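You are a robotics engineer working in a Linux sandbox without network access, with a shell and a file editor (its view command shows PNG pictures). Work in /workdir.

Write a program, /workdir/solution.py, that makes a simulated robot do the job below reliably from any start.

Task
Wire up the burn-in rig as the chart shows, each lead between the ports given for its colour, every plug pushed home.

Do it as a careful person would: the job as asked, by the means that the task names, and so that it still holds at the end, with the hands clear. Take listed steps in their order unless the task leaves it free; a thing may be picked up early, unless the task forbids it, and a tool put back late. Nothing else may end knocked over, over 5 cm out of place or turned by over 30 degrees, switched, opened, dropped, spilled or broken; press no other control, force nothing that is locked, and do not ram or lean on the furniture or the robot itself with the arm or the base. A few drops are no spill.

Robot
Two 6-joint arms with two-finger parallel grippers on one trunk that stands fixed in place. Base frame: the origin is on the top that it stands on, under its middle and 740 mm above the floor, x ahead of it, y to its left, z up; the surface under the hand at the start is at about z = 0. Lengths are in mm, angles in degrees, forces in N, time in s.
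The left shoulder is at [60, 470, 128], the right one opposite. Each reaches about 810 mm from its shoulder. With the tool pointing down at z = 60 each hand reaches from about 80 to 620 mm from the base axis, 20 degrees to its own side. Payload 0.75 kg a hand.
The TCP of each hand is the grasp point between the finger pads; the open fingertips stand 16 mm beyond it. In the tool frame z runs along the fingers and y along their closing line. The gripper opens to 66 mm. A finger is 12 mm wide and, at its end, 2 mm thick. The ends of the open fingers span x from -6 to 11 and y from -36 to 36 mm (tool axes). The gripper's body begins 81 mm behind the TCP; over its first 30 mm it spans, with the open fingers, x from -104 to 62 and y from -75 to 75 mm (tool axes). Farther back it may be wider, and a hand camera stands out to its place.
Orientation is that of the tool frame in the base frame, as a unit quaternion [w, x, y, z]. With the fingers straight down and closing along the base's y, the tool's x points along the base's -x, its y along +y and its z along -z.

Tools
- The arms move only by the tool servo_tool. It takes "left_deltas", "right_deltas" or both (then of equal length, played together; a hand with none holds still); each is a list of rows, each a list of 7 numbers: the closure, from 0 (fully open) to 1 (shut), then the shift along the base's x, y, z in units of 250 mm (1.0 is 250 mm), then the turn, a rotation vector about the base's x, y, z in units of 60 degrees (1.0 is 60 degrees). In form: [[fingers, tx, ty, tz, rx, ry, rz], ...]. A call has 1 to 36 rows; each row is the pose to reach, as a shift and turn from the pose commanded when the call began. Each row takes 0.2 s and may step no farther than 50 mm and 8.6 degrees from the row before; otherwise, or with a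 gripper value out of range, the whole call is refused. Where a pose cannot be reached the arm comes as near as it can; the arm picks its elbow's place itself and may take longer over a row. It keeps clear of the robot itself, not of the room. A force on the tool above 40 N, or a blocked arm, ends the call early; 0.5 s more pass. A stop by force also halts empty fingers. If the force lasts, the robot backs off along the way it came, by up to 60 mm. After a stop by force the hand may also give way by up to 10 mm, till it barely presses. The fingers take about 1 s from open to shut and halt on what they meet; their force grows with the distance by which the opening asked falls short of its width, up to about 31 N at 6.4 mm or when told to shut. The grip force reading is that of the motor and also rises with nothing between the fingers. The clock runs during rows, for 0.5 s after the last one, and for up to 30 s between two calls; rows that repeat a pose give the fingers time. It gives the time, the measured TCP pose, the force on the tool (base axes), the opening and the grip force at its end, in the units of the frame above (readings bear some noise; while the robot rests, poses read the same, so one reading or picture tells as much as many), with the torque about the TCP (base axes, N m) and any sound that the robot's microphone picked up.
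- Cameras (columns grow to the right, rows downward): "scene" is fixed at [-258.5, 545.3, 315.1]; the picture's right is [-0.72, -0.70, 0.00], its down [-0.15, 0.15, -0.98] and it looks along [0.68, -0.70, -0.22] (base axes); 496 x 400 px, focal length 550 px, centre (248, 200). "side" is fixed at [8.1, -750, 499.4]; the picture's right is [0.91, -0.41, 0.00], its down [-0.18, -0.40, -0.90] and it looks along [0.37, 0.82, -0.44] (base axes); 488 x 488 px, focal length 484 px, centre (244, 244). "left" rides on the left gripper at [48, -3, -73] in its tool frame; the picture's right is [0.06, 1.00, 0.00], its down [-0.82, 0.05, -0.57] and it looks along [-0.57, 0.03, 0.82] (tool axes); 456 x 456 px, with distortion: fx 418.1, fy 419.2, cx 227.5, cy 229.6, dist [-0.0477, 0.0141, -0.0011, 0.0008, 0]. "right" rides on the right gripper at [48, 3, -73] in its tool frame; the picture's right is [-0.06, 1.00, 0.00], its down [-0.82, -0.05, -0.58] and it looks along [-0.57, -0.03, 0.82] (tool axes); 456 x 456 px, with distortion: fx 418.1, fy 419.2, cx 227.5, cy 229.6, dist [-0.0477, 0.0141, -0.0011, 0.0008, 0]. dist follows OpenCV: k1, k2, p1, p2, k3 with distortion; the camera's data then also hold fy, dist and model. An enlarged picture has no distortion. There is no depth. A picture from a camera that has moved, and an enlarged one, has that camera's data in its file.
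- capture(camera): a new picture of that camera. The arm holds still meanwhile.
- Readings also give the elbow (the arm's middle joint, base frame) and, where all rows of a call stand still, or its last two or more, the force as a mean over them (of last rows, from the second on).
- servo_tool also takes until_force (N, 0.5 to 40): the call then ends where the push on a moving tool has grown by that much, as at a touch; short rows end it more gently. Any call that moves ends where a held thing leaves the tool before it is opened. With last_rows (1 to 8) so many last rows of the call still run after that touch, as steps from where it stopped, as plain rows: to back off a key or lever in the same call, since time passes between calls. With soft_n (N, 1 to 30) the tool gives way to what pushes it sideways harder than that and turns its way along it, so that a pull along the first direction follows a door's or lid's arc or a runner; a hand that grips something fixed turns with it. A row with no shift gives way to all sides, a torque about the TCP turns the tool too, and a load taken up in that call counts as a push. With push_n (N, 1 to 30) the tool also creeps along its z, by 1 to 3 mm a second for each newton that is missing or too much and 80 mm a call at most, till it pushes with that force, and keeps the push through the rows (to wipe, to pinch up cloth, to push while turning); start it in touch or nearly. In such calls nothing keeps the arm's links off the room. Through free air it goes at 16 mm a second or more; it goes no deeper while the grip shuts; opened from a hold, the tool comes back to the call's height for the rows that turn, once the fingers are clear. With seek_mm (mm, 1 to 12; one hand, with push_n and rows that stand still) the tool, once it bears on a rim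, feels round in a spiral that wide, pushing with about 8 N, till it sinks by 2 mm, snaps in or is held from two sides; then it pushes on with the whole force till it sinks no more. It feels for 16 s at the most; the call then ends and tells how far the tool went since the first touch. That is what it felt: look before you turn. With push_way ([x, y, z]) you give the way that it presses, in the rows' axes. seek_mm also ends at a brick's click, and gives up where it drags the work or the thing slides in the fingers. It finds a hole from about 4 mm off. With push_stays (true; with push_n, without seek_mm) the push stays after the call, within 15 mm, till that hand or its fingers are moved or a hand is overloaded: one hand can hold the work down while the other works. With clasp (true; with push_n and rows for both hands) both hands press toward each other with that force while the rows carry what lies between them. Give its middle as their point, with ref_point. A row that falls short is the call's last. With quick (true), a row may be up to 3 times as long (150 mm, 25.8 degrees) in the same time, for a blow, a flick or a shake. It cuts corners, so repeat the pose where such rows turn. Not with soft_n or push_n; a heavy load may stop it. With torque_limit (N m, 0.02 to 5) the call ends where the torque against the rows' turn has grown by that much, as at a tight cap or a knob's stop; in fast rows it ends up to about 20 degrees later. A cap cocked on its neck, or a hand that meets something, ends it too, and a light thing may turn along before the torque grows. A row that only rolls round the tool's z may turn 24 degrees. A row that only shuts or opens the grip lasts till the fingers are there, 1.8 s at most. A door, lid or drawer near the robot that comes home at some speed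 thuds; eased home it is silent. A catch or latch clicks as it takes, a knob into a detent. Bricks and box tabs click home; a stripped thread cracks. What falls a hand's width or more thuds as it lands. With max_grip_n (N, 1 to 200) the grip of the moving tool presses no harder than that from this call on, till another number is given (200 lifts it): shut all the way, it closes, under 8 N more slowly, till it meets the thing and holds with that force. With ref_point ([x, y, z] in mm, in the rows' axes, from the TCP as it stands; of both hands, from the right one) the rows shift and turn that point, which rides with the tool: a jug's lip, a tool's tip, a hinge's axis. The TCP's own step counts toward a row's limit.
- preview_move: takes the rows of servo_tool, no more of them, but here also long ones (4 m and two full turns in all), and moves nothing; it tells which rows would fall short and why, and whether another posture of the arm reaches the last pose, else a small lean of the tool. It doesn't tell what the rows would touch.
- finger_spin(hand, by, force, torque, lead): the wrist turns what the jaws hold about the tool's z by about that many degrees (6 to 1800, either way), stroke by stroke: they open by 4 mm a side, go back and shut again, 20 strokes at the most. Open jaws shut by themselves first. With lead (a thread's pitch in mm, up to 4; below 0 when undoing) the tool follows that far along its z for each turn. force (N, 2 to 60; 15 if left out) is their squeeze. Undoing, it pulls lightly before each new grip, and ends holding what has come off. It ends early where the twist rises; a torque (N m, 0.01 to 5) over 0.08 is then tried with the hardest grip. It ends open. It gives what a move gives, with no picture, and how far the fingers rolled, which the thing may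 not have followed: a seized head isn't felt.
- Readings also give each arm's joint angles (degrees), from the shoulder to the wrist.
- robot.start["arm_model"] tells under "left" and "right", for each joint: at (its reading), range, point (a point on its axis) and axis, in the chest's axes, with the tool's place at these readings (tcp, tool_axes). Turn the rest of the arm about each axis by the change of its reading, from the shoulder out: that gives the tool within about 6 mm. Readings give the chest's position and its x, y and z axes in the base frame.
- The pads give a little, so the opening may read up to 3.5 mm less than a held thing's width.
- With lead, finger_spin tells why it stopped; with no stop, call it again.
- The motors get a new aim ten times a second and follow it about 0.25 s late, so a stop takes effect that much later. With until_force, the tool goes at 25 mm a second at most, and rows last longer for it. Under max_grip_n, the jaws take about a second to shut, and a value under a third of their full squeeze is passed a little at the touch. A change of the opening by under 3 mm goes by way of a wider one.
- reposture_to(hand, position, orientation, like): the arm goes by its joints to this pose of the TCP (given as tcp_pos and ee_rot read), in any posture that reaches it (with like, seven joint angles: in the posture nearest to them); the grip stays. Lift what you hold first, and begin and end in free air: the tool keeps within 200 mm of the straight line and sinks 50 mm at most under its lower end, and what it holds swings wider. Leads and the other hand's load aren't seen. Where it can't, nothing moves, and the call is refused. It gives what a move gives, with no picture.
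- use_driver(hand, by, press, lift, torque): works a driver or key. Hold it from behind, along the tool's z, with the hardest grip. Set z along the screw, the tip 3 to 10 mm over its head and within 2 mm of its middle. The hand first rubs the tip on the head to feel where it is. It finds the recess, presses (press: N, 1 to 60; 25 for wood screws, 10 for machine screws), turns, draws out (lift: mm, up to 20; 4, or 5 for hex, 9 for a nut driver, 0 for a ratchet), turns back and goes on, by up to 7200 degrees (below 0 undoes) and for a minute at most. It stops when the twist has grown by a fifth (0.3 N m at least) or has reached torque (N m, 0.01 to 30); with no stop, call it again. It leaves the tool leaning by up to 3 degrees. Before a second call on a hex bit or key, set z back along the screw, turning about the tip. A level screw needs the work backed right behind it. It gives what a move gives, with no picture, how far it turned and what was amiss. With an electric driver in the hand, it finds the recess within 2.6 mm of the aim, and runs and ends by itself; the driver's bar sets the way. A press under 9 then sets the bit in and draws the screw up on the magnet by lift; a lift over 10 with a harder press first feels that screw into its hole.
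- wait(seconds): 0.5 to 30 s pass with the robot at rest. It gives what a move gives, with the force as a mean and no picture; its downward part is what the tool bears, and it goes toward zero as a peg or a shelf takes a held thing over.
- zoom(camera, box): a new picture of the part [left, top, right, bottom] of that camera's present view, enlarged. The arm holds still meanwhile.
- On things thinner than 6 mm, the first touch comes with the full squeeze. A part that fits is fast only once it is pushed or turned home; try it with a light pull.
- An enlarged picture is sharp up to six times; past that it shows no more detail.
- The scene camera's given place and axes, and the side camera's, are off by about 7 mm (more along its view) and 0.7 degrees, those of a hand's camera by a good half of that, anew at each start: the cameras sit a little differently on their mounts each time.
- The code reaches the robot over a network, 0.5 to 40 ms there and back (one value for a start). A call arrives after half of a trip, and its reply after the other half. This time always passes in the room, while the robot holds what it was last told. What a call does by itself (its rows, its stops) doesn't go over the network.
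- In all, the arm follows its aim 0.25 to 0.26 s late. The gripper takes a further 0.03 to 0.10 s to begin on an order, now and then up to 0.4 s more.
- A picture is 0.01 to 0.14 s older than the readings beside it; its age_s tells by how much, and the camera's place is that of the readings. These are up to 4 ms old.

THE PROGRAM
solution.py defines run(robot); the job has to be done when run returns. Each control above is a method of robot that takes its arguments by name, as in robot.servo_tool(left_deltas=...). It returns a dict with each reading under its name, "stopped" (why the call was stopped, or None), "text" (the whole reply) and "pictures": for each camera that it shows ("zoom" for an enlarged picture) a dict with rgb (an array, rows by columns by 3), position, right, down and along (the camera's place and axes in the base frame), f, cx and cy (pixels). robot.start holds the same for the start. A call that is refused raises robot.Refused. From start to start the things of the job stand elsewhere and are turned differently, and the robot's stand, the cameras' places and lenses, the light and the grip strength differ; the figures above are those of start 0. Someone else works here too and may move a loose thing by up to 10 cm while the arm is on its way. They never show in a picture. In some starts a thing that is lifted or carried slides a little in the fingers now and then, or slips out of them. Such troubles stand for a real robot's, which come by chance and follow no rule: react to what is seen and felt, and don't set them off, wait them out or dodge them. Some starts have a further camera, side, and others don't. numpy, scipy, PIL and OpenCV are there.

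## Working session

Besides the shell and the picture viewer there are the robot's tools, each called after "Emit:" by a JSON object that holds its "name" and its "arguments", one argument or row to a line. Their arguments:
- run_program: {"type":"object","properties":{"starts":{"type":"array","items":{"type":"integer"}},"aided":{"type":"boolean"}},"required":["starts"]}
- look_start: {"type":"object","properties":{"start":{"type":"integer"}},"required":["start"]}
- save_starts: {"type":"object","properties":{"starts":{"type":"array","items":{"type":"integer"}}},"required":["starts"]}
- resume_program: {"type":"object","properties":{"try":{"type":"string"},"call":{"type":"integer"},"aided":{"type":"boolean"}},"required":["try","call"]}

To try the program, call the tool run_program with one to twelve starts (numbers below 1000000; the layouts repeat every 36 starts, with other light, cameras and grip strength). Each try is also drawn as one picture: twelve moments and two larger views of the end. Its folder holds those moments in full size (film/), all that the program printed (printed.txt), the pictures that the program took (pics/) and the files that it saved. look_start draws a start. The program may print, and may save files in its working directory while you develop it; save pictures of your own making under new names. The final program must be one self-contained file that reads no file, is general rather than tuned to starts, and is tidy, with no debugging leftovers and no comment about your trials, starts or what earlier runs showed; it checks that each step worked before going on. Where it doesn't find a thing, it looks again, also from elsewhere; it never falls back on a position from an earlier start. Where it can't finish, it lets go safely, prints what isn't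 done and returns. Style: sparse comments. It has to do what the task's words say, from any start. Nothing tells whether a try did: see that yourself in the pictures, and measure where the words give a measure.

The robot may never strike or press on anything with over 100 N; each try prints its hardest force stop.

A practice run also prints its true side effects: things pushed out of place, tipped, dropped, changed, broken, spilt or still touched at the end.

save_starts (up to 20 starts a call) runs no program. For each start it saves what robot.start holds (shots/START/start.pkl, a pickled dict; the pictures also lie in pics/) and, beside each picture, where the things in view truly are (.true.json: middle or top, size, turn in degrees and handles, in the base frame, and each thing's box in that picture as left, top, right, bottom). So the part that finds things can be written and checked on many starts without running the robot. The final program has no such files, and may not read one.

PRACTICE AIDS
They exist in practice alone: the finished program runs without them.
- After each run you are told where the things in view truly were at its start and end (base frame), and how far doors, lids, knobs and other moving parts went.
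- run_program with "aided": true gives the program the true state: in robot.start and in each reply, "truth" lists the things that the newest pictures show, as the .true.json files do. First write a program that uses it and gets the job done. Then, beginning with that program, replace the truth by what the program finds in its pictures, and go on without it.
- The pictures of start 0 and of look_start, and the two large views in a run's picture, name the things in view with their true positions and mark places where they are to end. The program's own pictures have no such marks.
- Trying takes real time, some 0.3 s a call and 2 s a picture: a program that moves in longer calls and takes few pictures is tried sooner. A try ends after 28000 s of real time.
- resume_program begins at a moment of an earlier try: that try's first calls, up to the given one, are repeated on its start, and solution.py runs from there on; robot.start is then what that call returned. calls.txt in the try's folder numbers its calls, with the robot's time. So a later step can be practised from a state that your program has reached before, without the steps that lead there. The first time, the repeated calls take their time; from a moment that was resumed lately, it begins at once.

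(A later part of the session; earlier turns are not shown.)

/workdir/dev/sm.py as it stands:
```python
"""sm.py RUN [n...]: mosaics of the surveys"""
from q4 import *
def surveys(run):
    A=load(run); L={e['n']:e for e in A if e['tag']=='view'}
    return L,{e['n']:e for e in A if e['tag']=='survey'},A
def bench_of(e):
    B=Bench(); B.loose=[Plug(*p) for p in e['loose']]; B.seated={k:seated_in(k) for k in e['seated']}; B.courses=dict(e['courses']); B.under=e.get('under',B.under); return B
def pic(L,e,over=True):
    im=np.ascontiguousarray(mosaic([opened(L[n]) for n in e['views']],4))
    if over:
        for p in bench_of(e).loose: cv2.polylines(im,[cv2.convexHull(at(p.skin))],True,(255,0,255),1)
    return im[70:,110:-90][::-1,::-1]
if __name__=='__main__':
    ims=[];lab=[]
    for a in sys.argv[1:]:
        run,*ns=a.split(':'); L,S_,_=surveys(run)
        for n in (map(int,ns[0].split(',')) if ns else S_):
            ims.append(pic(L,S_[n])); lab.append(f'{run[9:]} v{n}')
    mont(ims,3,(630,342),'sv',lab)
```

Emit:
{"name": "run_program", "arguments": {
  "starts": [512895,150271,796645,915602,616700,125789,774335,588653,39225,72625,577404,286665]
}}

```text
start 512895: the program ran to its end; ended at 1774 s after 1074 calls; force stops 0; side effects: none; picture: runs/041_start512895/film.png
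truly, at the start (base frame, mm): black lead middle [252.0, 173.0, 4.0]; black plug middle [369.0, 133.0, 6.0], turned -122.0 degrees; black plug middle [341.0, 99.0, 6.0], turned -113.0 degrees; red lead middle [309.0, -59.0, 2.0]; red plug middle [428.0, -79.0, 5.0], turned -111.0 degrees; red plug middle [413.0, -122.0, 5.0], turned -111.0 degrees; yellow lead middle [299.0, 182.0, 4.0]; yellow plug middle [401.0, 241.0, 5.0], turned -76.0 degrees; yellow plug middle [419.0, 197.0, 5.0], turned -71.0 degrees; blue lead middle [226.0, -209.0, 2.0]; blue plug middle [328.0, -146.0, 5.0], turned -69.0 degrees; blue plug middle [346.0, -188.0, 5.0], turned -69.0 degrees; green lead middle [254.0, 44.0, 2.0]; green plug middle [371.0, 11.0, 5.0], turned -117.0 degrees; green plug middle [350.0, -31.0, 5.0], turned -117.0 degrees; white lead middle [268.0, -317.0, 2.0]
truly, at the end (base frame, mm): black lead middle [398.0, 140.0, 27.0]; black plug middle [460.0, 219.0, 24.0], turned -84.0 degrees; black plug middle [461.0, 161.0, 24.0], turned -90.0 degrees; red lead middle [382.0, 61.0, 21.0]; red plug middle [459.0, 119.0, 24.0], turned -90.0 degrees; red plug middle [460.0, -17.0, 24.0], turned -92.0 degrees; yellow lead middle [406.0, 40.0, 25.0]; yellow plug middle [459.0, 77.0, 24.0], turned -90.0 degrees; yellow plug middle [460.0, -109.0, 24.0], turned 88.0 degrees; blue lead middle [365.0, -90.0, 13.0]; blue plug middle [459.0, 35.0, 24.0], turned -90.0 degrees; blue plug middle [460.0, -204.0, 24.0], turned -90.0 degrees; green lead middle [360.0, -129.0, 11.0]; green plug middle [463.0, -59.0, 24.0], turned -90.0 degrees; green plug middle [464.0, -246.0, 24.0], turned -90.0 degrees; white lead middle [345.0, -217.0, 12.0]

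start 150271: the program ran to its end; ended at 1050 s after 638 calls; force stops 0; side effects: none; picture: runs/041_start150271/film.png
truly, at the start (base frame, mm): black lead middle [288.0, 64.0, 3.0]; black plug middle [406.0, 88.0, 6.0], turned -89.0 degrees; black plug middle [406.0, 42.0, 6.0], turned -89.0 degrees; red lead middle [228.0, -221.0, 2.0]; red plug middle [346.0, -192.0, 5.0], turned -87.0 degrees; red plug middle [348.0, -238.0, 5.0], turned -87.0 degrees; yellow lead middle [218.0, 39.0, 2.0]; yellow plug middle [331.0, 76.0, 5.0], turned -83.0 degrees; yellow plug middle [337.0, 30.0, 5.0], turned -83.0 degrees; blue lead middle [314.0, -315.0, 2.0]; blue plug middle [432.0, -291.0, 5.0], turned -90.0 degrees; blue plug middle [433.0, -337.0, 5.0], turned -90.0 degrees; green lead middle [291.0, -93.0, 2.0]; green plug middle [409.0, -62.0, 5.0], turned -86.0 degrees; green plug middle [412.0, -108.0, 5.0], turned -86.0 degrees; white lead middle [310.0, -433.0, 2.0]
truly, at the end (base frame, mm): black lead middle [378.0, -18.0, 19.0]; black plug middle [461.0, 70.0, 24.0], turned -90.0 degrees; black plug middle [461.0, 11.0, 24.0], turned -90.0 degrees; red lead middle [345.0, -101.0, 9.0]; red plug middle [459.0, -31.0, 24.0], turned -90.0 degrees; red plug middle [460.0, -167.0, 24.0], turned -90.0 degrees; yellow lead middle [352.0, -164.0, 13.0]; yellow plug middle [460.0, -73.0, 24.0], turned -90.0 degrees; yellow plug middle [460.0, -259.0, 24.0], turned -90.0 degrees; blue lead middle [364.0, -240.0, 11.0]; blue plug middle [459.0, -115.0, 24.0], turned -90.0 degrees; blue plug middle [460.0, -354.0, 24.0], turned -90.0 degrees; green lead middle [353.0, -301.0, 12.0]; green plug middle [464.0, -209.0, 24.0], turned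 -90.0 degrees; green plug middle [464.0, -396.0, 24.0], turned -90.0 degrees; white lead middle [345.0, -371.0, 11.0]

start 796645: the program ran to its end; ended at 1271 s after 783 calls; force stops 0; side effects: none; picture: runs/041_start796645/film.png
truly, at the start (base frame, mm): black lead middle [249.0, 36.0, 2.0]; black plug middle [361.0, 80.0, 6.0], turned -80.0 degrees; black plug middle [370.0, 35.0, 6.0], turned -80.0 degrees; red lead middle [227.0, -164.0, 2.0]; red plug middle [324.0, -108.0, 5.0], turned -57.0 degrees; red plug middle [350.0, -146.0, 5.0], turned -57.0 degrees; yellow lead middle [181.0, 158.0, 2.0]; yellow plug middle [299.0, 172.0, 5.0], turned -94.0 degrees; yellow plug middle [296.0, 126.0, 5.0], turned -94.0 degrees; blue lead middle [198.0, -233.0, 2.0]; blue plug middle [319.0, -229.0, 5.0], turned -99.0 degrees; blue plug middle [312.0, -274.0, 5.0], turned -99.0 degrees; green lead middle [226.0, -38.0, 2.0]; green plug middle [342.0, 1.0, 5.0], turned -82.0 degrees; green plug middle [348.0, -45.0, 5.0], turned -82.0 degrees; white lead middle [122.0, -248.0, 3.0]
truly, at the end (base frame, mm): black lead middle [320.0, 84.0, 14.0]; black plug middle [411.0, 170.0, 24.0], turned -88.0 degrees; black plug middle [410.0, 111.0, 23.0], turned -89.0 degrees; red lead middle [295.0, 3.0, 11.0]; red plug middle [409.0, 69.0, 24.0], turned -90.0 degrees; red plug middle [410.0, -67.0, 24.0], turned -91.0 degrees; yellow lead middle [326.0, -23.0, 18.0]; yellow plug middle [409.0, 27.0, 24.0], turned -90.0 degrees; yellow plug middle [410.0, -159.0, 24.0], turned -91.0 degrees; blue lead middle [318.0, -149.0, 13.0]; blue plug middle [409.0, -16.0, 24.0], turned -87.0 degrees; blue plug middle [410.0, -254.0,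 24.0], turned -90.0 degrees; green lead middle [302.0, -202.0, 12.0]; green plug middle [413.0, -109.0, 24.0], turned -90.0 degrees; green plug middle [413.0, -296.0, 24.0], turned -90.0 degrees; white lead middle [331.0, -212.0, 12.0]

start 915602: the program ran to its end; ended at 1186 s after 743 calls; force stops 0; side effects: none; picture: runs/041_start915602/film.png
truly, at the start (base frame, mm): black lead middle [309.0, 126.0, 2.0]; black plug middle [429.0, 130.0, 6.0], turned -99.0 degrees; black plug middle [422.0, 85.0, 6.0], turned -99.0 degrees; red lead middle [180.0, -64.0, 2.0]; red plug middle [296.0, -30.0, 5.0], turned -85.0 degrees; red plug middle [301.0, -76.0, 5.0], turned -85.0 degrees; yellow lead middle [290.0, 282.0, 2.0]; yellow plug middle [405.0, 253.0, 5.0], turned -115.0 degrees; yellow plug middle [386.0, 211.0, 5.0], turned -115.0 degrees; blue lead middle [299.0, -170.0, 2.0]; blue plug middle [417.0, -144.0, 5.0], turned -88.0 degrees; blue plug middle [419.0, -190.0, 5.0], turned -88.0 degrees; green lead middle [309.0, 6.0, 2.0]; green plug middle [429.0, -7.0, 5.0], turned -104.0 degrees; green plug middle [417.0, -52.0, 5.0], turned -104.0 degrees; white lead middle [292.0, -262.0, 2.0]
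truly, at the end (base frame, mm): black lead middle [370.0, 135.0, 17.0]; black plug middle [460.0, 220.0, 24.0], turned -89.0 degrees; black plug middle [461.0, 161.0, 24.0], turned -90.0 degrees; red lead middle [348.0, 32.0, 9.0]; red plug middle [459.0, 119.0, 24.0], turned -90.0 degrees; red plug middle [460.0, -17.0, 24.0], turned -89.0 degrees; yellow lead middle [368.0, 20.0, 20.0]; yellow plug middle [459.0, 77.0, 24.0], turned -90.0 degrees; yellow plug middle [460.0, -109.0, 24.0], turned -92.0 degrees; blue lead middle [360.0, -91.0, 12.0]; blue plug middle [459.0, 35.0, 24.0], turned -90.0 degrees; blue plug middle [460.0, -204.0, 24.0], turned -90.0 degrees; green lead middle [369.0, -122.0, 16.0]; green plug middle [463.0, -59.0, 24.0], turned -90.0 degrees; green plug middle [464.0, -246.0, 24.0], turned -90.0 degrees; white lead middle [345.0, -217.0, 12.0]

start 616700: the program ran to its end; ended at 1130 s after 706 calls; force stops 0; side effects: none; picture: runs/041_start616700/film.png
truly, at the start (base frame, mm): black lead middle [256.0, 101.0, 3.0]; black plug middle [373.0, 108.0, 6.0], turned -94.0 degrees; black plug middle [372.0, 62.0, 6.0], turned -100.0 degrees; red lead middle [264.0, -158.0, 4.0]; red plug middle [369.0, -95.0, 5.0], turned -70.0 degrees; red plug middle [383.0, -139.0, 5.0], turned -68.0 degrees; yellow lead middle [267.0, 163.0, 3.0]; yellow plug middle [370.0, 221.0, 5.0], turned -72.0 degrees; yellow plug middle [385.0, 178.0, 5.0], turned -72.0 degrees; blue lead middle [226.0, -186.0, 2.0]; blue plug middle [343.0, -211.0, 5.0], turned -108.0 degrees; blue plug middle [329.0, -253.0, 5.0], turned -112.0 degrees; green lead middle [236.0, -27.0, 2.0]; green plug middle [357.0, -12.0, 5.0], turned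 -94.0 degrees; green plug middle [354.0, -58.0, 5.0], turned -94.0 degrees; white lead middle [275.0, -310.0, 2.0]
truly, at the end (base frame, mm): black lead middle [343.0, 143.0, 12.0]; black plug middle [461.0, 170.0, 24.0], turned -90.0 degrees; black plug middle [461.0, 111.0, 24.0], turned -90.0 degrees; red lead middle [345.0, -5.0, 10.0]; red plug middle [459.0, 69.0, 24.0], turned -90.0 degrees; red plug middle [460.0, -67.0, 24.0], turned -90.0 degrees; yellow lead middle [353.0, -59.0, 12.0]; yellow plug middle [460.0, 27.0, 24.0], turned -90.0 degrees; yellow plug middle [460.0, -159.0, 24.0], turned -90.0 degrees; blue lead middle [361.0, -143.0, 12.0]; blue plug middle [460.0, -15.0, 24.0], turned -90.0 degrees; blue plug middle [460.0, -254.0, 24.0], turned -90.0 degrees; green lead middle [360.0, -180.0, 9.0]; green plug middle [463.0, -109.0, 24.0], turned -90.0 degrees; green plug middle [463.0, -296.0, 24.0], turned -90.0 degrees; white lead middle [345.0, -267.0, 11.0]

start 125789: the program ran to its end; ended at 1301 s after 814 calls; force stops 0; side effects: none; picture: runs/041_start125789/film.png
truly, at the start (base frame, mm): black lead middle [236.0, 124.0, 2.0]; black plug middle [352.0, 94.0, 6.0], turned -116.0 degrees; black plug middle [332.0, 52.0, 6.0], turned -116.0 degrees; red lead middle [219.0, -137.0, 2.0]; red plug middle [336.0, -107.0, 5.0], turned -87.0 degrees; red plug middle [339.0, -153.0, 5.0], turned -87.0 degrees; yellow lead middle [281.0, 269.0, 2.0]; yellow plug middle [395.0, 234.0, 5.0], turned -118.0 degrees; yellow plug middle [374.0, 193.0, 5.0], turned -118.0 degrees; blue lead middle [140.0, -273.0, 2.0]; blue plug middle [241.0, -206.0, 5.0], turned -68.0 degrees; blue plug middle [259.0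, -249.0, 5.0], turned -68.0 degrees; green lead middle [244.0, -33.0, 2.0]; green plug middle [362.0, -4.0, 5.0], turned -87.0 degrees; green plug middle [364.0, -50.0, 5.0], turned -87.0 degrees; white lead middle [258.0, -322.0, 2.0]
truly, at the end (base frame, mm): black lead middle [294.0, 143.0, 12.0]; black plug middle [411.0, 170.0, 24.0], turned -90.0 degrees; black plug middle [411.0, 111.0, 24.0], turned -90.0 degrees; red lead middle [296.0, -13.0, 9.0]; red plug middle [409.0, 69.0, 24.0], turned -89.0 degrees; red plug middle [410.0, -67.0, 24.0], turned -90.0 degrees; yellow lead middle [302.0, -66.0, 14.0]; yellow plug middle [409.0, 27.0, 25.0], turned -90.0 degrees; yellow plug middle [410.0, -159.0, 24.0], turned -90.0 degrees; blue lead middle [315.0, -145.0, 12.0]; blue plug middle [409.0, -15.0, 24.0], turned -89.0 degrees; blue plug middle [410.0, -254.0, 24.0], turned -90.0 degrees; green lead middle [305.0, -188.0, 13.0]; green plug middle [413.0, -109.0, 24.0], turned -90.0 degrees; green plug middle [413.0, -296.0, 24.0], turned -90.0 degrees; white lead middle [295.0, -271.0, 10.0]

start 774335: the program ran to its end; ended at 1080 s after 677 calls; force stops 0; side effects: none; picture: runs/041_start774335/film.png
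truly, at the start (base frame, mm): black lead middle [313.0, 45.0, 2.0]; black plug middle [429.0, 78.0, 6.0], turned -85.0 degrees; black plug middle [433.0, 32.0, 6.0], turned -85.0 degrees; red lead middle [237.0, -101.0, 3.0]; red plug middle [346.0, -144.0, 5.0], turned -119.0 degrees; red plug middle [334.0, -175.0, 5.0], turned -120.0 degrees; yellow lead middle [257.0, 239.0, 2.0]; yellow plug middle [373.0, 217.0, 5.0], turned -112.0 degrees; yellow plug middle [356.0, 174.0, 5.0], turned -112.0 degrees; blue lead middle [282.0, -221.0, 2.0]; blue plug middle [395.0, -180.0, 5.0], turned -81.0 degrees; blue plug middle [403.0, -225.0, 5.0], turned -81.0 degrees; green lead middle [312.0, -68.0, 2.0]; green plug middle [418.0, -9.0, 5.0], turned -72.0 degrees; green plug middle [433.0, -53.0, 5.0], turned -73.0 degrees; white lead middle [301.0, -337.0, 2.0]
truly, at the end (base frame, mm): black lead middle [343.0, 140.0, 12.0]; black plug middle [461.0, 170.0, 24.0], turned -90.0 degrees; black plug middle [461.0, 111.0, 24.0], turned -89.0 degrees; red lead middle [345.0, 0.0, 10.0]; red plug middle [459.0, 69.0, 24.0], turned -90.0 degrees; red plug middle [460.0, -67.0, 24.0], turned -90.0 degrees; yellow lead middle [353.0, -59.0, 12.0]; yellow plug middle [459.0, 27.0, 24.0], turned -90.0 degrees; yellow plug middle [460.0, -159.0, 24.0], turned -90.0 degrees; blue lead middle [361.0, -143.0, 11.0]; blue plug middle [459.0, -15.0, 24.0], turned -90.0 degrees; blue plug middle [460.0, -254.0, 24.0], turned -90.0 degrees; green lead middle [358.0, -181.0, 12.0]; green plug middle [463.0, -109.0, 24.0], turned -90.0 degrees; green plug middle [463.0, -296.0, 24.0], turned -91.0 degrees; white lead middle [345.0, -269.0, 10.0]

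start 588653: the program ran to its end; ended at 937 s after 587 calls; force stops 0; side effects: none; picture: runs/041_start588653/film.png
truly, at the start (base frame, mm): black lead middle [294.0, 119.0, 2.0]; black plug middle [411.0, 147.0, 6.0], turned -87.0 degrees; black plug middle [413.0, 101.0, 6.0], turned -87.0 degrees; red lead middle [269.0, -78.0, 2.0]; red plug middle [389.0, -93.0, 5.0], turned -108.0 degrees; red plug middle [376.0, -137.0, 5.0], turned -108.0 degrees; yellow lead middle [309.0, 216.0, 2.0]; yellow plug middle [426.0, 236.0, 5.0], turned -91.0 degrees; yellow plug middle [426.0, 190.0, 5.0], turned -91.0 degrees; blue lead middle [268.0, -186.0, 2.0]; blue plug middle [385.0, -217.0, 5.0], turned -116.0 degrees; blue plug middle [365.0, -259.0, 5.0], turned -116.0 degrees; green lead middle [268.0, 10.0, 2.0]; green plug middle [388.0, -8.0, 5.0], turned -109.0 degrees; green plug middle [373.0, -52.0, 5.0], turned -109.0 degrees; white lead middle [289.0, -396.0, 2.0]
truly, at the end (base frame, mm): black lead middle [344.0, 135.0, 12.0]; black plug middle [461.0, 170.0, 24.0], turned -89.0 degrees; black plug middle [460.0, 111.0, 24.0], turned -90.0 degrees; red lead middle [345.0, -6.0, 10.0]; red plug middle [459.0, 69.0, 24.0], turned -90.0 degrees; red plug middle [460.0, -67.0, 24.0], turned -90.0 degrees; yellow lead middle [352.0, -65.0, 13.0]; yellow plug middle [459.0, 27.0, 24.0], turned -90.0 degrees; yellow plug middle [460.0, -159.0, 24.0], turned -90.0 degrees; blue lead middle [359.0, -137.0, 10.0]; blue plug middle [459.0, -15.0, 23.0], turned -89.0 degrees; blue plug middle [460.0, -254.0, 24.0], turned -90.0 degrees; green lead middle [353.0, -198.0, 11.0]; green plug middle [463.0, -109.0, 24.0], turned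 -90.0 degrees; green plug middle [464.0, -296.0, 24.0], turned -90.0 degrees; white lead middle [345.0, -267.0, 12.0]

start 39225: the program ran to its end; ended at 1260 s after 780 calls; force stops 0; side effects: none; picture: runs/041_start39225/film.png
truly, at the start (base frame, mm): black lead middle [235.0, 142.0, 2.0]; black plug middle [355.0, 129.0, 6.0], turned -107.0 degrees; black plug middle [342.0, 85.0, 6.0], turned -107.0 degrees; red lead middle [299.0, -94.0, 2.0]; red plug middle [413.0, -63.0, 5.0], turned -79.0 degrees; red plug middle [422.0, -108.0, 5.0], turned -79.0 degrees; yellow lead middle [250.0, 278.0, 2.0]; yellow plug middle [369.0, 277.0, 5.0], turned -102.0 degrees; yellow plug middle [360.0, 232.0, 5.0], turned -102.0 degrees; blue lead middle [237.0, -149.0, 2.0]; blue plug middle [357.0, -132.0, 5.0], turned -93.0 degrees; blue plug middle [355.0, -178.0, 5.0], turned -93.0 degrees; green lead middle [310.0, 38.0, 2.0]; green plug middle [431.0, 28.0, 5.0], turned -105.0 degrees; green plug middle [419.0, -16.0, 5.0], turned -106.0 degrees; white lead middle [248.0, -335.0, 2.0]
truly, at the end (base frame, mm): black lead middle [343.0, 191.0, 12.0]; black plug middle [461.0, 220.0, 24.0], turned -90.0 degrees; black plug middle [461.0, 161.0, 24.0], turned -90.0 degrees; red lead middle [345.0, 47.0, 9.0]; red plug middle [459.0, 119.0, 24.0], turned -90.0 degrees; red plug middle [460.0, -17.0, 24.0], turned -89.0 degrees; yellow lead middle [360.0, -2.0, 13.0]; yellow plug middle [459.0, 77.0, 24.0], turned -90.0 degrees; yellow plug middle [460.0, -109.0, 24.0], turned -90.0 degrees; blue lead middle [361.0, -90.0, 13.0]; blue plug middle [459.0, 35.0, 24.0], turned -90.0 degrees; blue plug middle [460.0, -204.0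, 24.0], turned -90.0 degrees; green lead middle [376.0, -112.0, 14.0]; green plug middle [463.0, -59.0, 24.0], turned -90.0 degrees; green plug middle [463.0, -246.0, 24.0], turned -91.0 degrees; white lead middle [345.0, -216.0, 12.0]

start 72625: the program ran to its end; ended at 1052 s after 647 calls; force stops 0; side effects: none; picture: runs/041_start72625/film.png
truly, at the start (base frame, mm): black lead middle [257.0, -17.0, 2.0]; black plug middle [345.0, 66.0, 6.0], turned -58.0 degrees; black plug middle [369.0, 27.0, 6.0], turned -58.0 degrees; red lead middle [214.0, -143.0, 2.0]; red plug middle [331.0, -111.0, 5.0], turned -86.0 degrees; red plug middle [335.0, -157.0, 5.0], turned -86.0 degrees; yellow lead middle [300.0, 118.0, 2.0]; yellow plug middle [377.0, 208.0, 5.0], turned -52.0 degrees; yellow plug middle [407.0, 173.0, 5.0], turned -52.0 degrees; blue lead middle [236.0, -252.0, 2.0]; blue plug middle [354.0, -231.0, 5.0], turned -91.0 degrees; blue plug middle [354.0, -277.0, 5.0], turned -91.0 degrees; green lead middle [256.0, -83.0, 4.0]; green plug middle [364.0, -37.0, 5.0], turned -80.0 degrees; green plug middle [380.0, -76.0, 5.0], turned -82.0 degrees; white lead middle [196.0, -316.0, 2.0]
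truly, at the end (base frame, mm): black lead middle [344.0, 147.0, 12.0]; black plug middle [461.0, 170.0, 24.0], turned -90.0 degrees; black plug middle [461.0, 111.0, 24.0], turned -90.0 degrees; red lead middle [346.0, -7.0, 10.0]; red plug middle [460.0, -67.0, 24.0], turned -90.0 degrees; yellow lead middle [367.0, -52.0, 14.0]; yellow plug middle [460.0, 27.0, 24.0], turned -90.0 degrees; yellow plug middle [460.0, -159.0, 24.0], turned -90.0 degrees; blue lead middle [358.0, -141.0, 11.0]; blue plug middle [459.0, -15.0, 24.0], turned -89.0 degrees; blue plug middle [460.0, -254.0, 24.0], turned -90.0 degrees; green lead middle [359.0, -187.0, 12.0]; green plug middle [463.0, -109.0, 24.0], turned -90.0 degrees; green plug middle [463.0, -296.0, 24.0], turned -90.0 degrees; white lead middle [345.0, -267.0, 12.0]; white plug middle [463.0, -201.0, 24.0], turned -90.0 degrees

start 577404: the program ran to its end; ended at 1041 s after 645 calls; force stops 0; side effects: none; picture: runs/041_start577404/film.png
truly, at the start (base frame, mm): black lead middle [270.0, 74.0, 2.0]; black plug middle [379.0, 124.0, 6.0], turned -76.0 degrees; black plug middle [390.0, 79.0, 6.0], turned -76.0 degrees; red lead middle [244.0, -205.0, 2.0]; red plug middle [340.0, -131.0, 5.0], turned -64.0 degrees; red plug middle [361.0, -172.0, 5.0], turned -64.0 degrees; yellow lead middle [280.0, 270.0, 2.0]; yellow plug middle [389.0, 222.0, 5.0], turned -125.0 degrees; yellow plug middle [363.0, 184.0, 5.0], turned -125.0 degrees; blue lead middle [238.0, -278.0, 2.0]; blue plug middle [345.0, -222.0, 5.0], turned -74.0 degrees; blue plug middle [358.0, -266.0, 5.0], turned -74.0 degrees; green lead middle [276.0, -64.0, 2.0]; green plug middle [377.0, 5.0, 5.0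], turned -67.0 degrees; green plug middle [395.0, -38.0, 5.0], turned -67.0 degrees; white lead middle [311.0, -340.0, 2.0]
truly, at the end (base frame, mm): black lead middle [344.0, 145.0, 11.0]; black plug middle [461.0, 170.0, 24.0], turned -90.0 degrees; black plug middle [461.0, 111.0, 24.0], turned -90.0 degrees; red lead middle [349.0, -21.0, 10.0]; red plug middle [459.0, 69.0, 24.0], turned -90.0 degrees; red plug middle [460.0, -67.0, 24.0], turned -90.0 degrees; yellow lead middle [352.0, -65.0, 14.0]; yellow plug middle [459.0, 27.0, 24.0], turned -90.0 degrees; yellow plug middle [460.0, -159.0, 24.0], turned -90.0 degrees; blue lead middle [360.0, -140.0, 10.0]; blue plug middle [459.0, -15.0, 23.0], turned -90.0 degrees; blue plug middle [460.0, -254.0, 24.0], turned -90.0 degrees; green lead middle [354.0, -193.0, 12.0]; green plug middle [464.0, -109.0, 24.0], turned -90.0 degrees; green plug middle [464.0, -296.0, 24.0], turned -90.0 degrees; white lead middle [345.0, -268.0, 10.0]

start 286665: the program ran to its end; ended at 1146 s after 716 calls; force stops 0; side effects: none; picture: runs/041_start286665/film.png
truly, at the start (base frame, mm): black lead middle [317.0, 207.0, 4.0]; black plug middle [431.0, 169.0, 6.0], turned -119.0 degrees; black plug middle [408.0, 130.0, 6.0], turned -119.0 degrees; red lead middle [222.0, -90.0, 2.0]; red plug middle [333.0, -43.0, 5.0], turned -78.0 degrees; red plug middle [343.0, -88.0, 5.0], turned -78.0 degrees; yellow lead middle [279.0, 207.0, 3.0]; yellow plug middle [382.0, 276.0, 5.0], turned -67.0 degrees; yellow plug middle [384.0, 240.0, 5.0], turned -57.0 degrees; blue lead middle [167.0, -184.0, 2.0]; blue plug middle [281.0, -144.0, 5.0], turned -82.0 degrees; blue plug middle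 [288.0, -189.0, 5.0], turned -82.0 degrees; green lead middle [287.0, 7.0, 2.0]; green plug middle [398.0, 56.0, 5.0], turned -77.0 degrees; green plug middle [409.0, 11.0, 5.0], turned -77.0 degrees; white lead middle [285.0, -245.0, 2.0]
truly, at the end (base frame, mm): black lead middle [344.0, 193.0, 10.0]; black plug middle [461.0, 220.0, 24.0], turned -90.0 degrees; black plug middle [461.0, 161.0, 24.0], turned -90.0 degrees; red lead middle [345.0, 47.0, 10.0]; red plug middle [459.0, 119.0, 24.0], turned -90.0 degrees; red plug middle [460.0, -17.0, 24.0], turned -90.0 degrees; yellow lead middle [352.0, -15.0, 12.0]; yellow plug middle [459.0, 77.0, 24.0], turned -90.0 degrees; yellow plug middle [460.0, -109.0, 24.0], turned -90.0 degrees; blue lead middle [358.0, -85.0, 14.0]; blue plug middle [459.0, 35.0, 24.0], turned -90.0 degrees; blue plug middle [460.0, -204.0, 24.0], turned -91.0 degrees; green lead middle [353.0, -151.0, 11.0]; green plug middle [463.0, -59.0, 24.0], turned -90.0 degrees; green plug middle [464.0, -246.0, 24.0], turned -90.0 degrees; white lead middle [345.0, -221.0, 10.0]
```

```bash
cd /workdir; md5sum solution.py old/solution_final_d.py; cd dev; cat u3.py | head -60; python3 u3.py 041; ls -la /workdir/v/sv.png
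```

```text
21100ed050589ea52c49e0a7158493c6  solution.py
21100ed050589ea52c49e0a7158493c6  old/solution_final_d.py
from sm import *
import glob
ims=[];lab=[]
for d in sorted(glob.glob(f'/workdir/runs/{sys.argv[1]}_*')):
    F=sorted(glob.glob(d+'/pics/*.png'),key=lambda f:int(f.split('/')[-1].split('_')[0]))[-14:]
    for k in ((8,12) if 'left' in F[0] else (4,2)):
        ims.append((cv2.imread(F[k])[110:350,108:348,::-1]*1.25).clip(0,255).astype(np.uint8)); lab.append(d.split('start')[-1])
mont(ims,6,290,'sv',lab)
-rw-r--r-- 1 agent agent 3021943 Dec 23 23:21 /workdir/v/sv.png
```

```bash
cd /workdir; cat dev/y1.py; ls | head -50; ls -d */041* 2>/dev/null
```

```text
import sys,glob,json,re,numpy as np,cv2
run=sys.argv[1]; d=f'/workdir/runs/{run}'
calls={int(l.split()[0]):l.split()[1:] for l in open(d+'/calls.txt')}
pics=sorted((int(re.match(r'(\d+)',f.split('/')[-1])[1]),f) for f in glob.glob(d+'/pics/*.png'))
if len(sys.argv)==4 and sys.argv[2]=='list':
    a,b=map(int,sys.argv[3].split('-'))
    for n,f in pics:
        if a<=n<=b:
            j=json.load(open(f[:-3]+'json')); p=np.array(j['position']); al=np.array(j['along'])
            at=p+al*(5-p[2])/al[2]
            print(n,calls.get(n-1,[''])[0],f.split('_')[-1][0],at[:2].round().astype(int),int(np.linalg.norm(at-p)),end=' | ')
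else:
    ns=list(map(int,sys.argv[2:])); P=dict(pics); ims=[]
    for n in ns:
        im=np.ascontiguousarray(cv2.imread(P[n])[::-1,::-1]); cv2.putText(im,f'{n} {calls[n-1][0]}s',(5,445),0,0.7,(0,255,255),2); ims.append(im)
    while len(ims)%4: ims.append(0*ims[0])
    cv2.imwrite('/workdir/v/f.png',np.vstack([np.hstack(ims[k:k+4]) for k in range(0,len(ims),4)]))
__pycache__
dev
old
pics
runs
shots
solution.py
src
start0
v
runs/041_start125789
runs/041_start150271
runs/041_start286665
runs/041_start39225
runs/041_start512895
runs/041_start577404
runs/041_start588653
runs/041_start616700
runs/041_start72625
runs/041_start774335
runs/041_start796645
runs/041_start915602
```

View /workdir/v/sv.png

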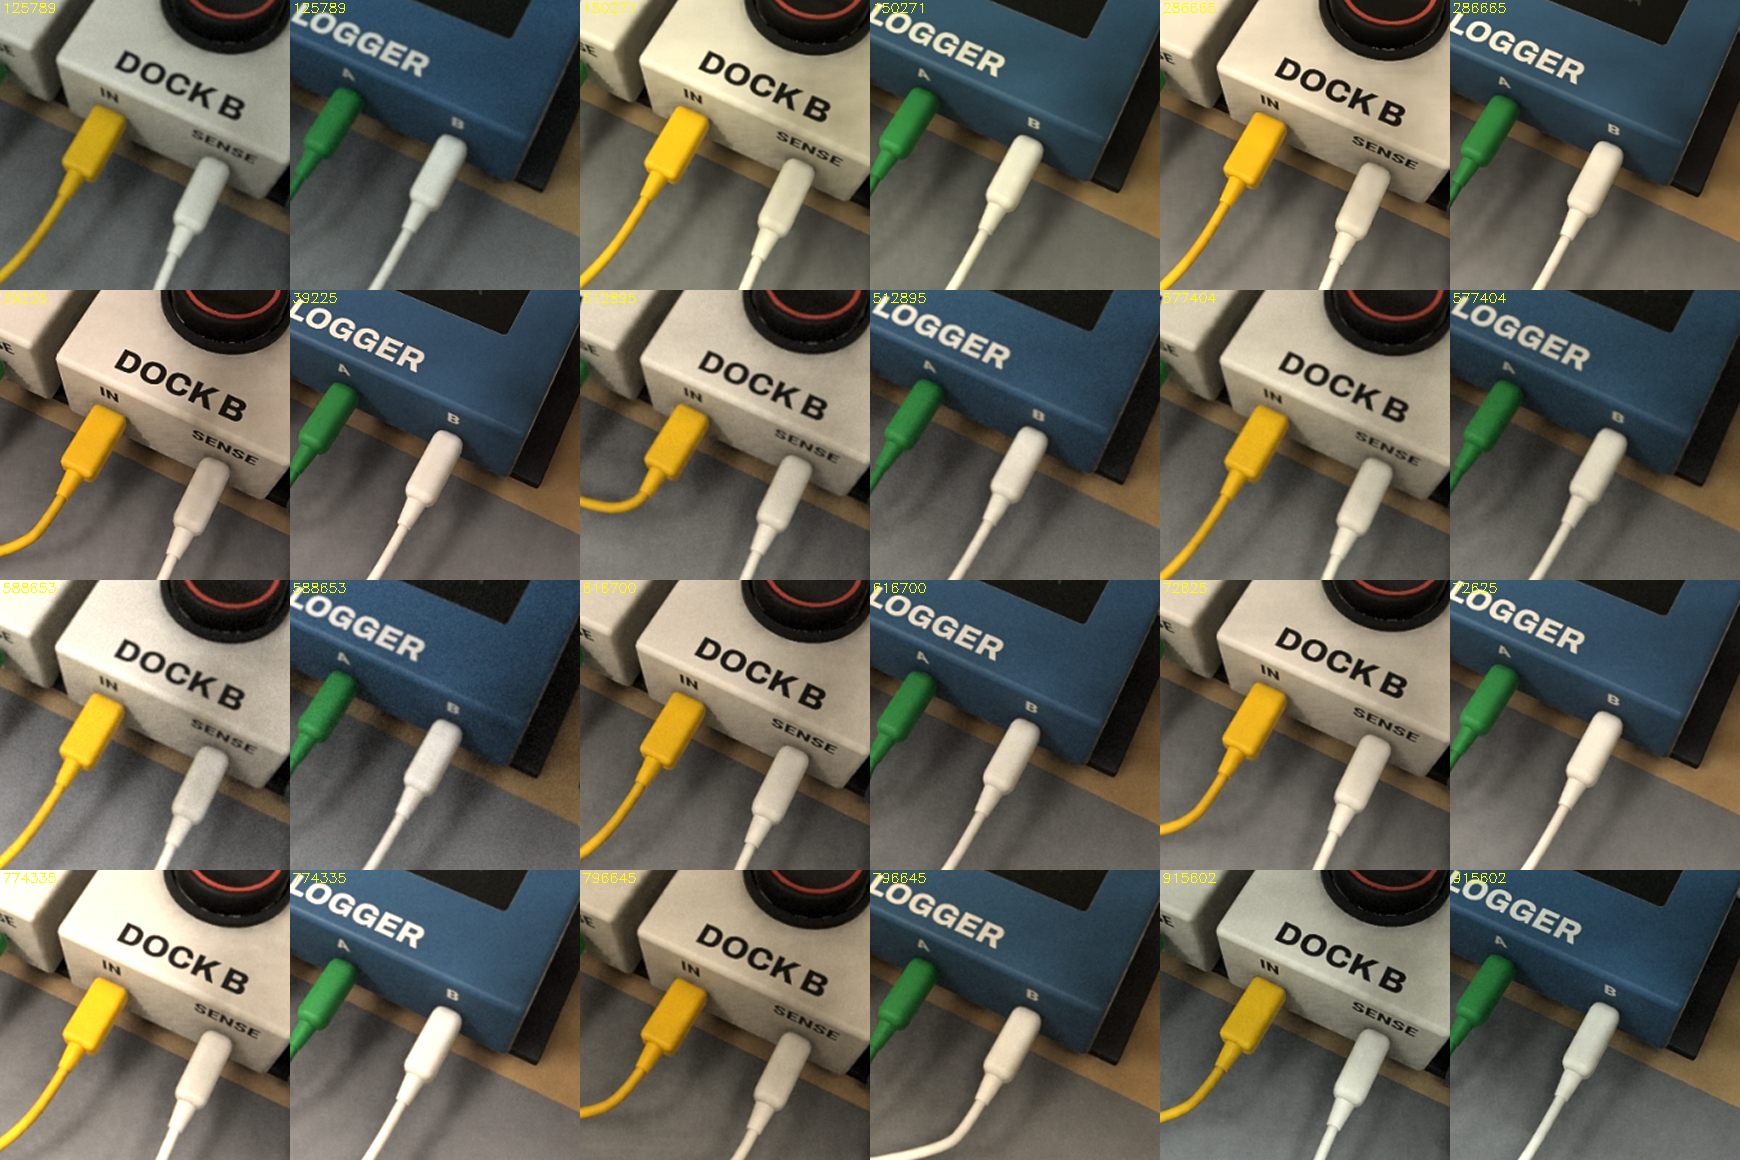

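```bash
cd /workdir; for r in 041_start72625 041_start512895; do echo $r; n=$(ls runs/$r/pics/*.png | sed 's#.*/##; s/_.*//' | sort -n | tail -1); n=$((10#$n)); python3 dev/y1.py $r list $((n-60))-$n; echo; done
```

```text
041_start72625
640 1039.5 r [ 275 -422] 223 | 642 1042.3 r [ 321 -411] 213 | 645 1045.7 r [ 300 -379] 186 | 647 1048.8 r [ 298 -402] 224 | 649  r [ 344 -390] 212 | 651  r [ 378 -427] 206 | 659  r [ 493 -331] 160 | 671  r [ 475 -269] 204 | 673  r [ 510 -283] 233 | 675  r [ 474 -333] 204 | 677  r [ 508 -346] 232 | 679  r [ 475 -173] 203 | 682  r [ 509 -186] 232 | 684  r [479 -88] 207 | 686  r [509 -94] 232 | 689  l [472  81] 204 | 691  l [490 102] 220 | 693  l [477  -6] 213 | 695  l [488  17] 217 | 697  l [469 161] 203 | 699  l [493 180] 224 | 
041_start512895
1078  r [ 482 -158] 212 | 1093  r [476 -38] 210 | 1095  r [480 -65] 209 | 1098  l [471 129] 203 | 1100  l [486 157] 215 | 1102  l [475  44] 209 | 1104  l [482  73] 211 | 1106  l [470 208] 202 | 1108  l [488 237] 218 | 1110  l [472 209] 203 | 1112  l [485 236] 215 | 1114  l [473 129] 205 | 1116  l [484 157] 213 | 1118  l [475  45] 210 | 1120  l [482  72] 211 | 1123  r [474 -40] 207 | 1125  r [481 -64] 209 | 1127  r [ 474 -127] 207 | 1129  r [ 481 -158] 210 | 1131  r [ 471 -222] 204 | 1133  r [ 484 -252] 214 | 1135  r [ 471 -283] 203 | 1137  r [ 481 -313] 213 | 
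```

```bash
cd /workdir; python3 - <<'E'
import glob,re,cv2,numpy as np
def P(run): return {int(re.match(r'(\d+)',f.split('/')[-1])[1]):f for f in glob.glob(f'runs/{run}/pics/*.png')}
ims=[]
for run,ns in (('041_start72625',[689,691,693,695]),('041_start512895',[1110,1112,1114,1116]),('041_start512895',[1118,1120,1123,1127])):
    p=P(run)
    for n in ns:
        im=(cv2.imread(p[n])*1.3).clip(0,255).astype(np.uint8)
        cv2.putText(im,f'{run[9:]} {n}',(5,445),0,0.7,(0,255,255),2); ims.append(im)
cv2.imwrite('v/f.png',np.vstack([np.hstack(ims[k:k+4]) for k in range(0,12,4)]))
E
ls runs/041_start512895; head -5 runs/041_start512895/calls.txt; tail -5 runs/041_start512895/calls.txt; for d in runs/041_*; do echo $d $(wc -l < $d/calls.txt) $(wc -c < $d/printed.txt) $(grep -ci "left the tool\|leaves\|slip\|thud" $d/calls.txt); done
```

```text
calls.txt
film
film.png
pics
printed.txt
solution.py
1 4.2 s servo_tool
2 6.3 s servo_tool
3 6.3 s capture
4 8.6 s servo_tool
5 8.6 s capture
1070 1768.3 s servo_tool
1071 1768.3 s capture
1072 1771.4 s servo_tool
1073 1771.4 s capture
1074 1774.0 s servo_tool
runs/041_start125789 814 0 0
runs/041_start150271 638 0 0
runs/041_start286665 716 0 0
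runs/041_start39225 780 0 0
runs/041_start512895 1074 0 0
runs/041_start577404 645 0 0
runs/041_start588653 587 0 0
runs/041_start616700 706 0 0
runs/041_start72625 647 0 0
runs/041_start774335 677 0 0
runs/041_start796645 783 0 0
runs/041_start915602 743 0 0
```

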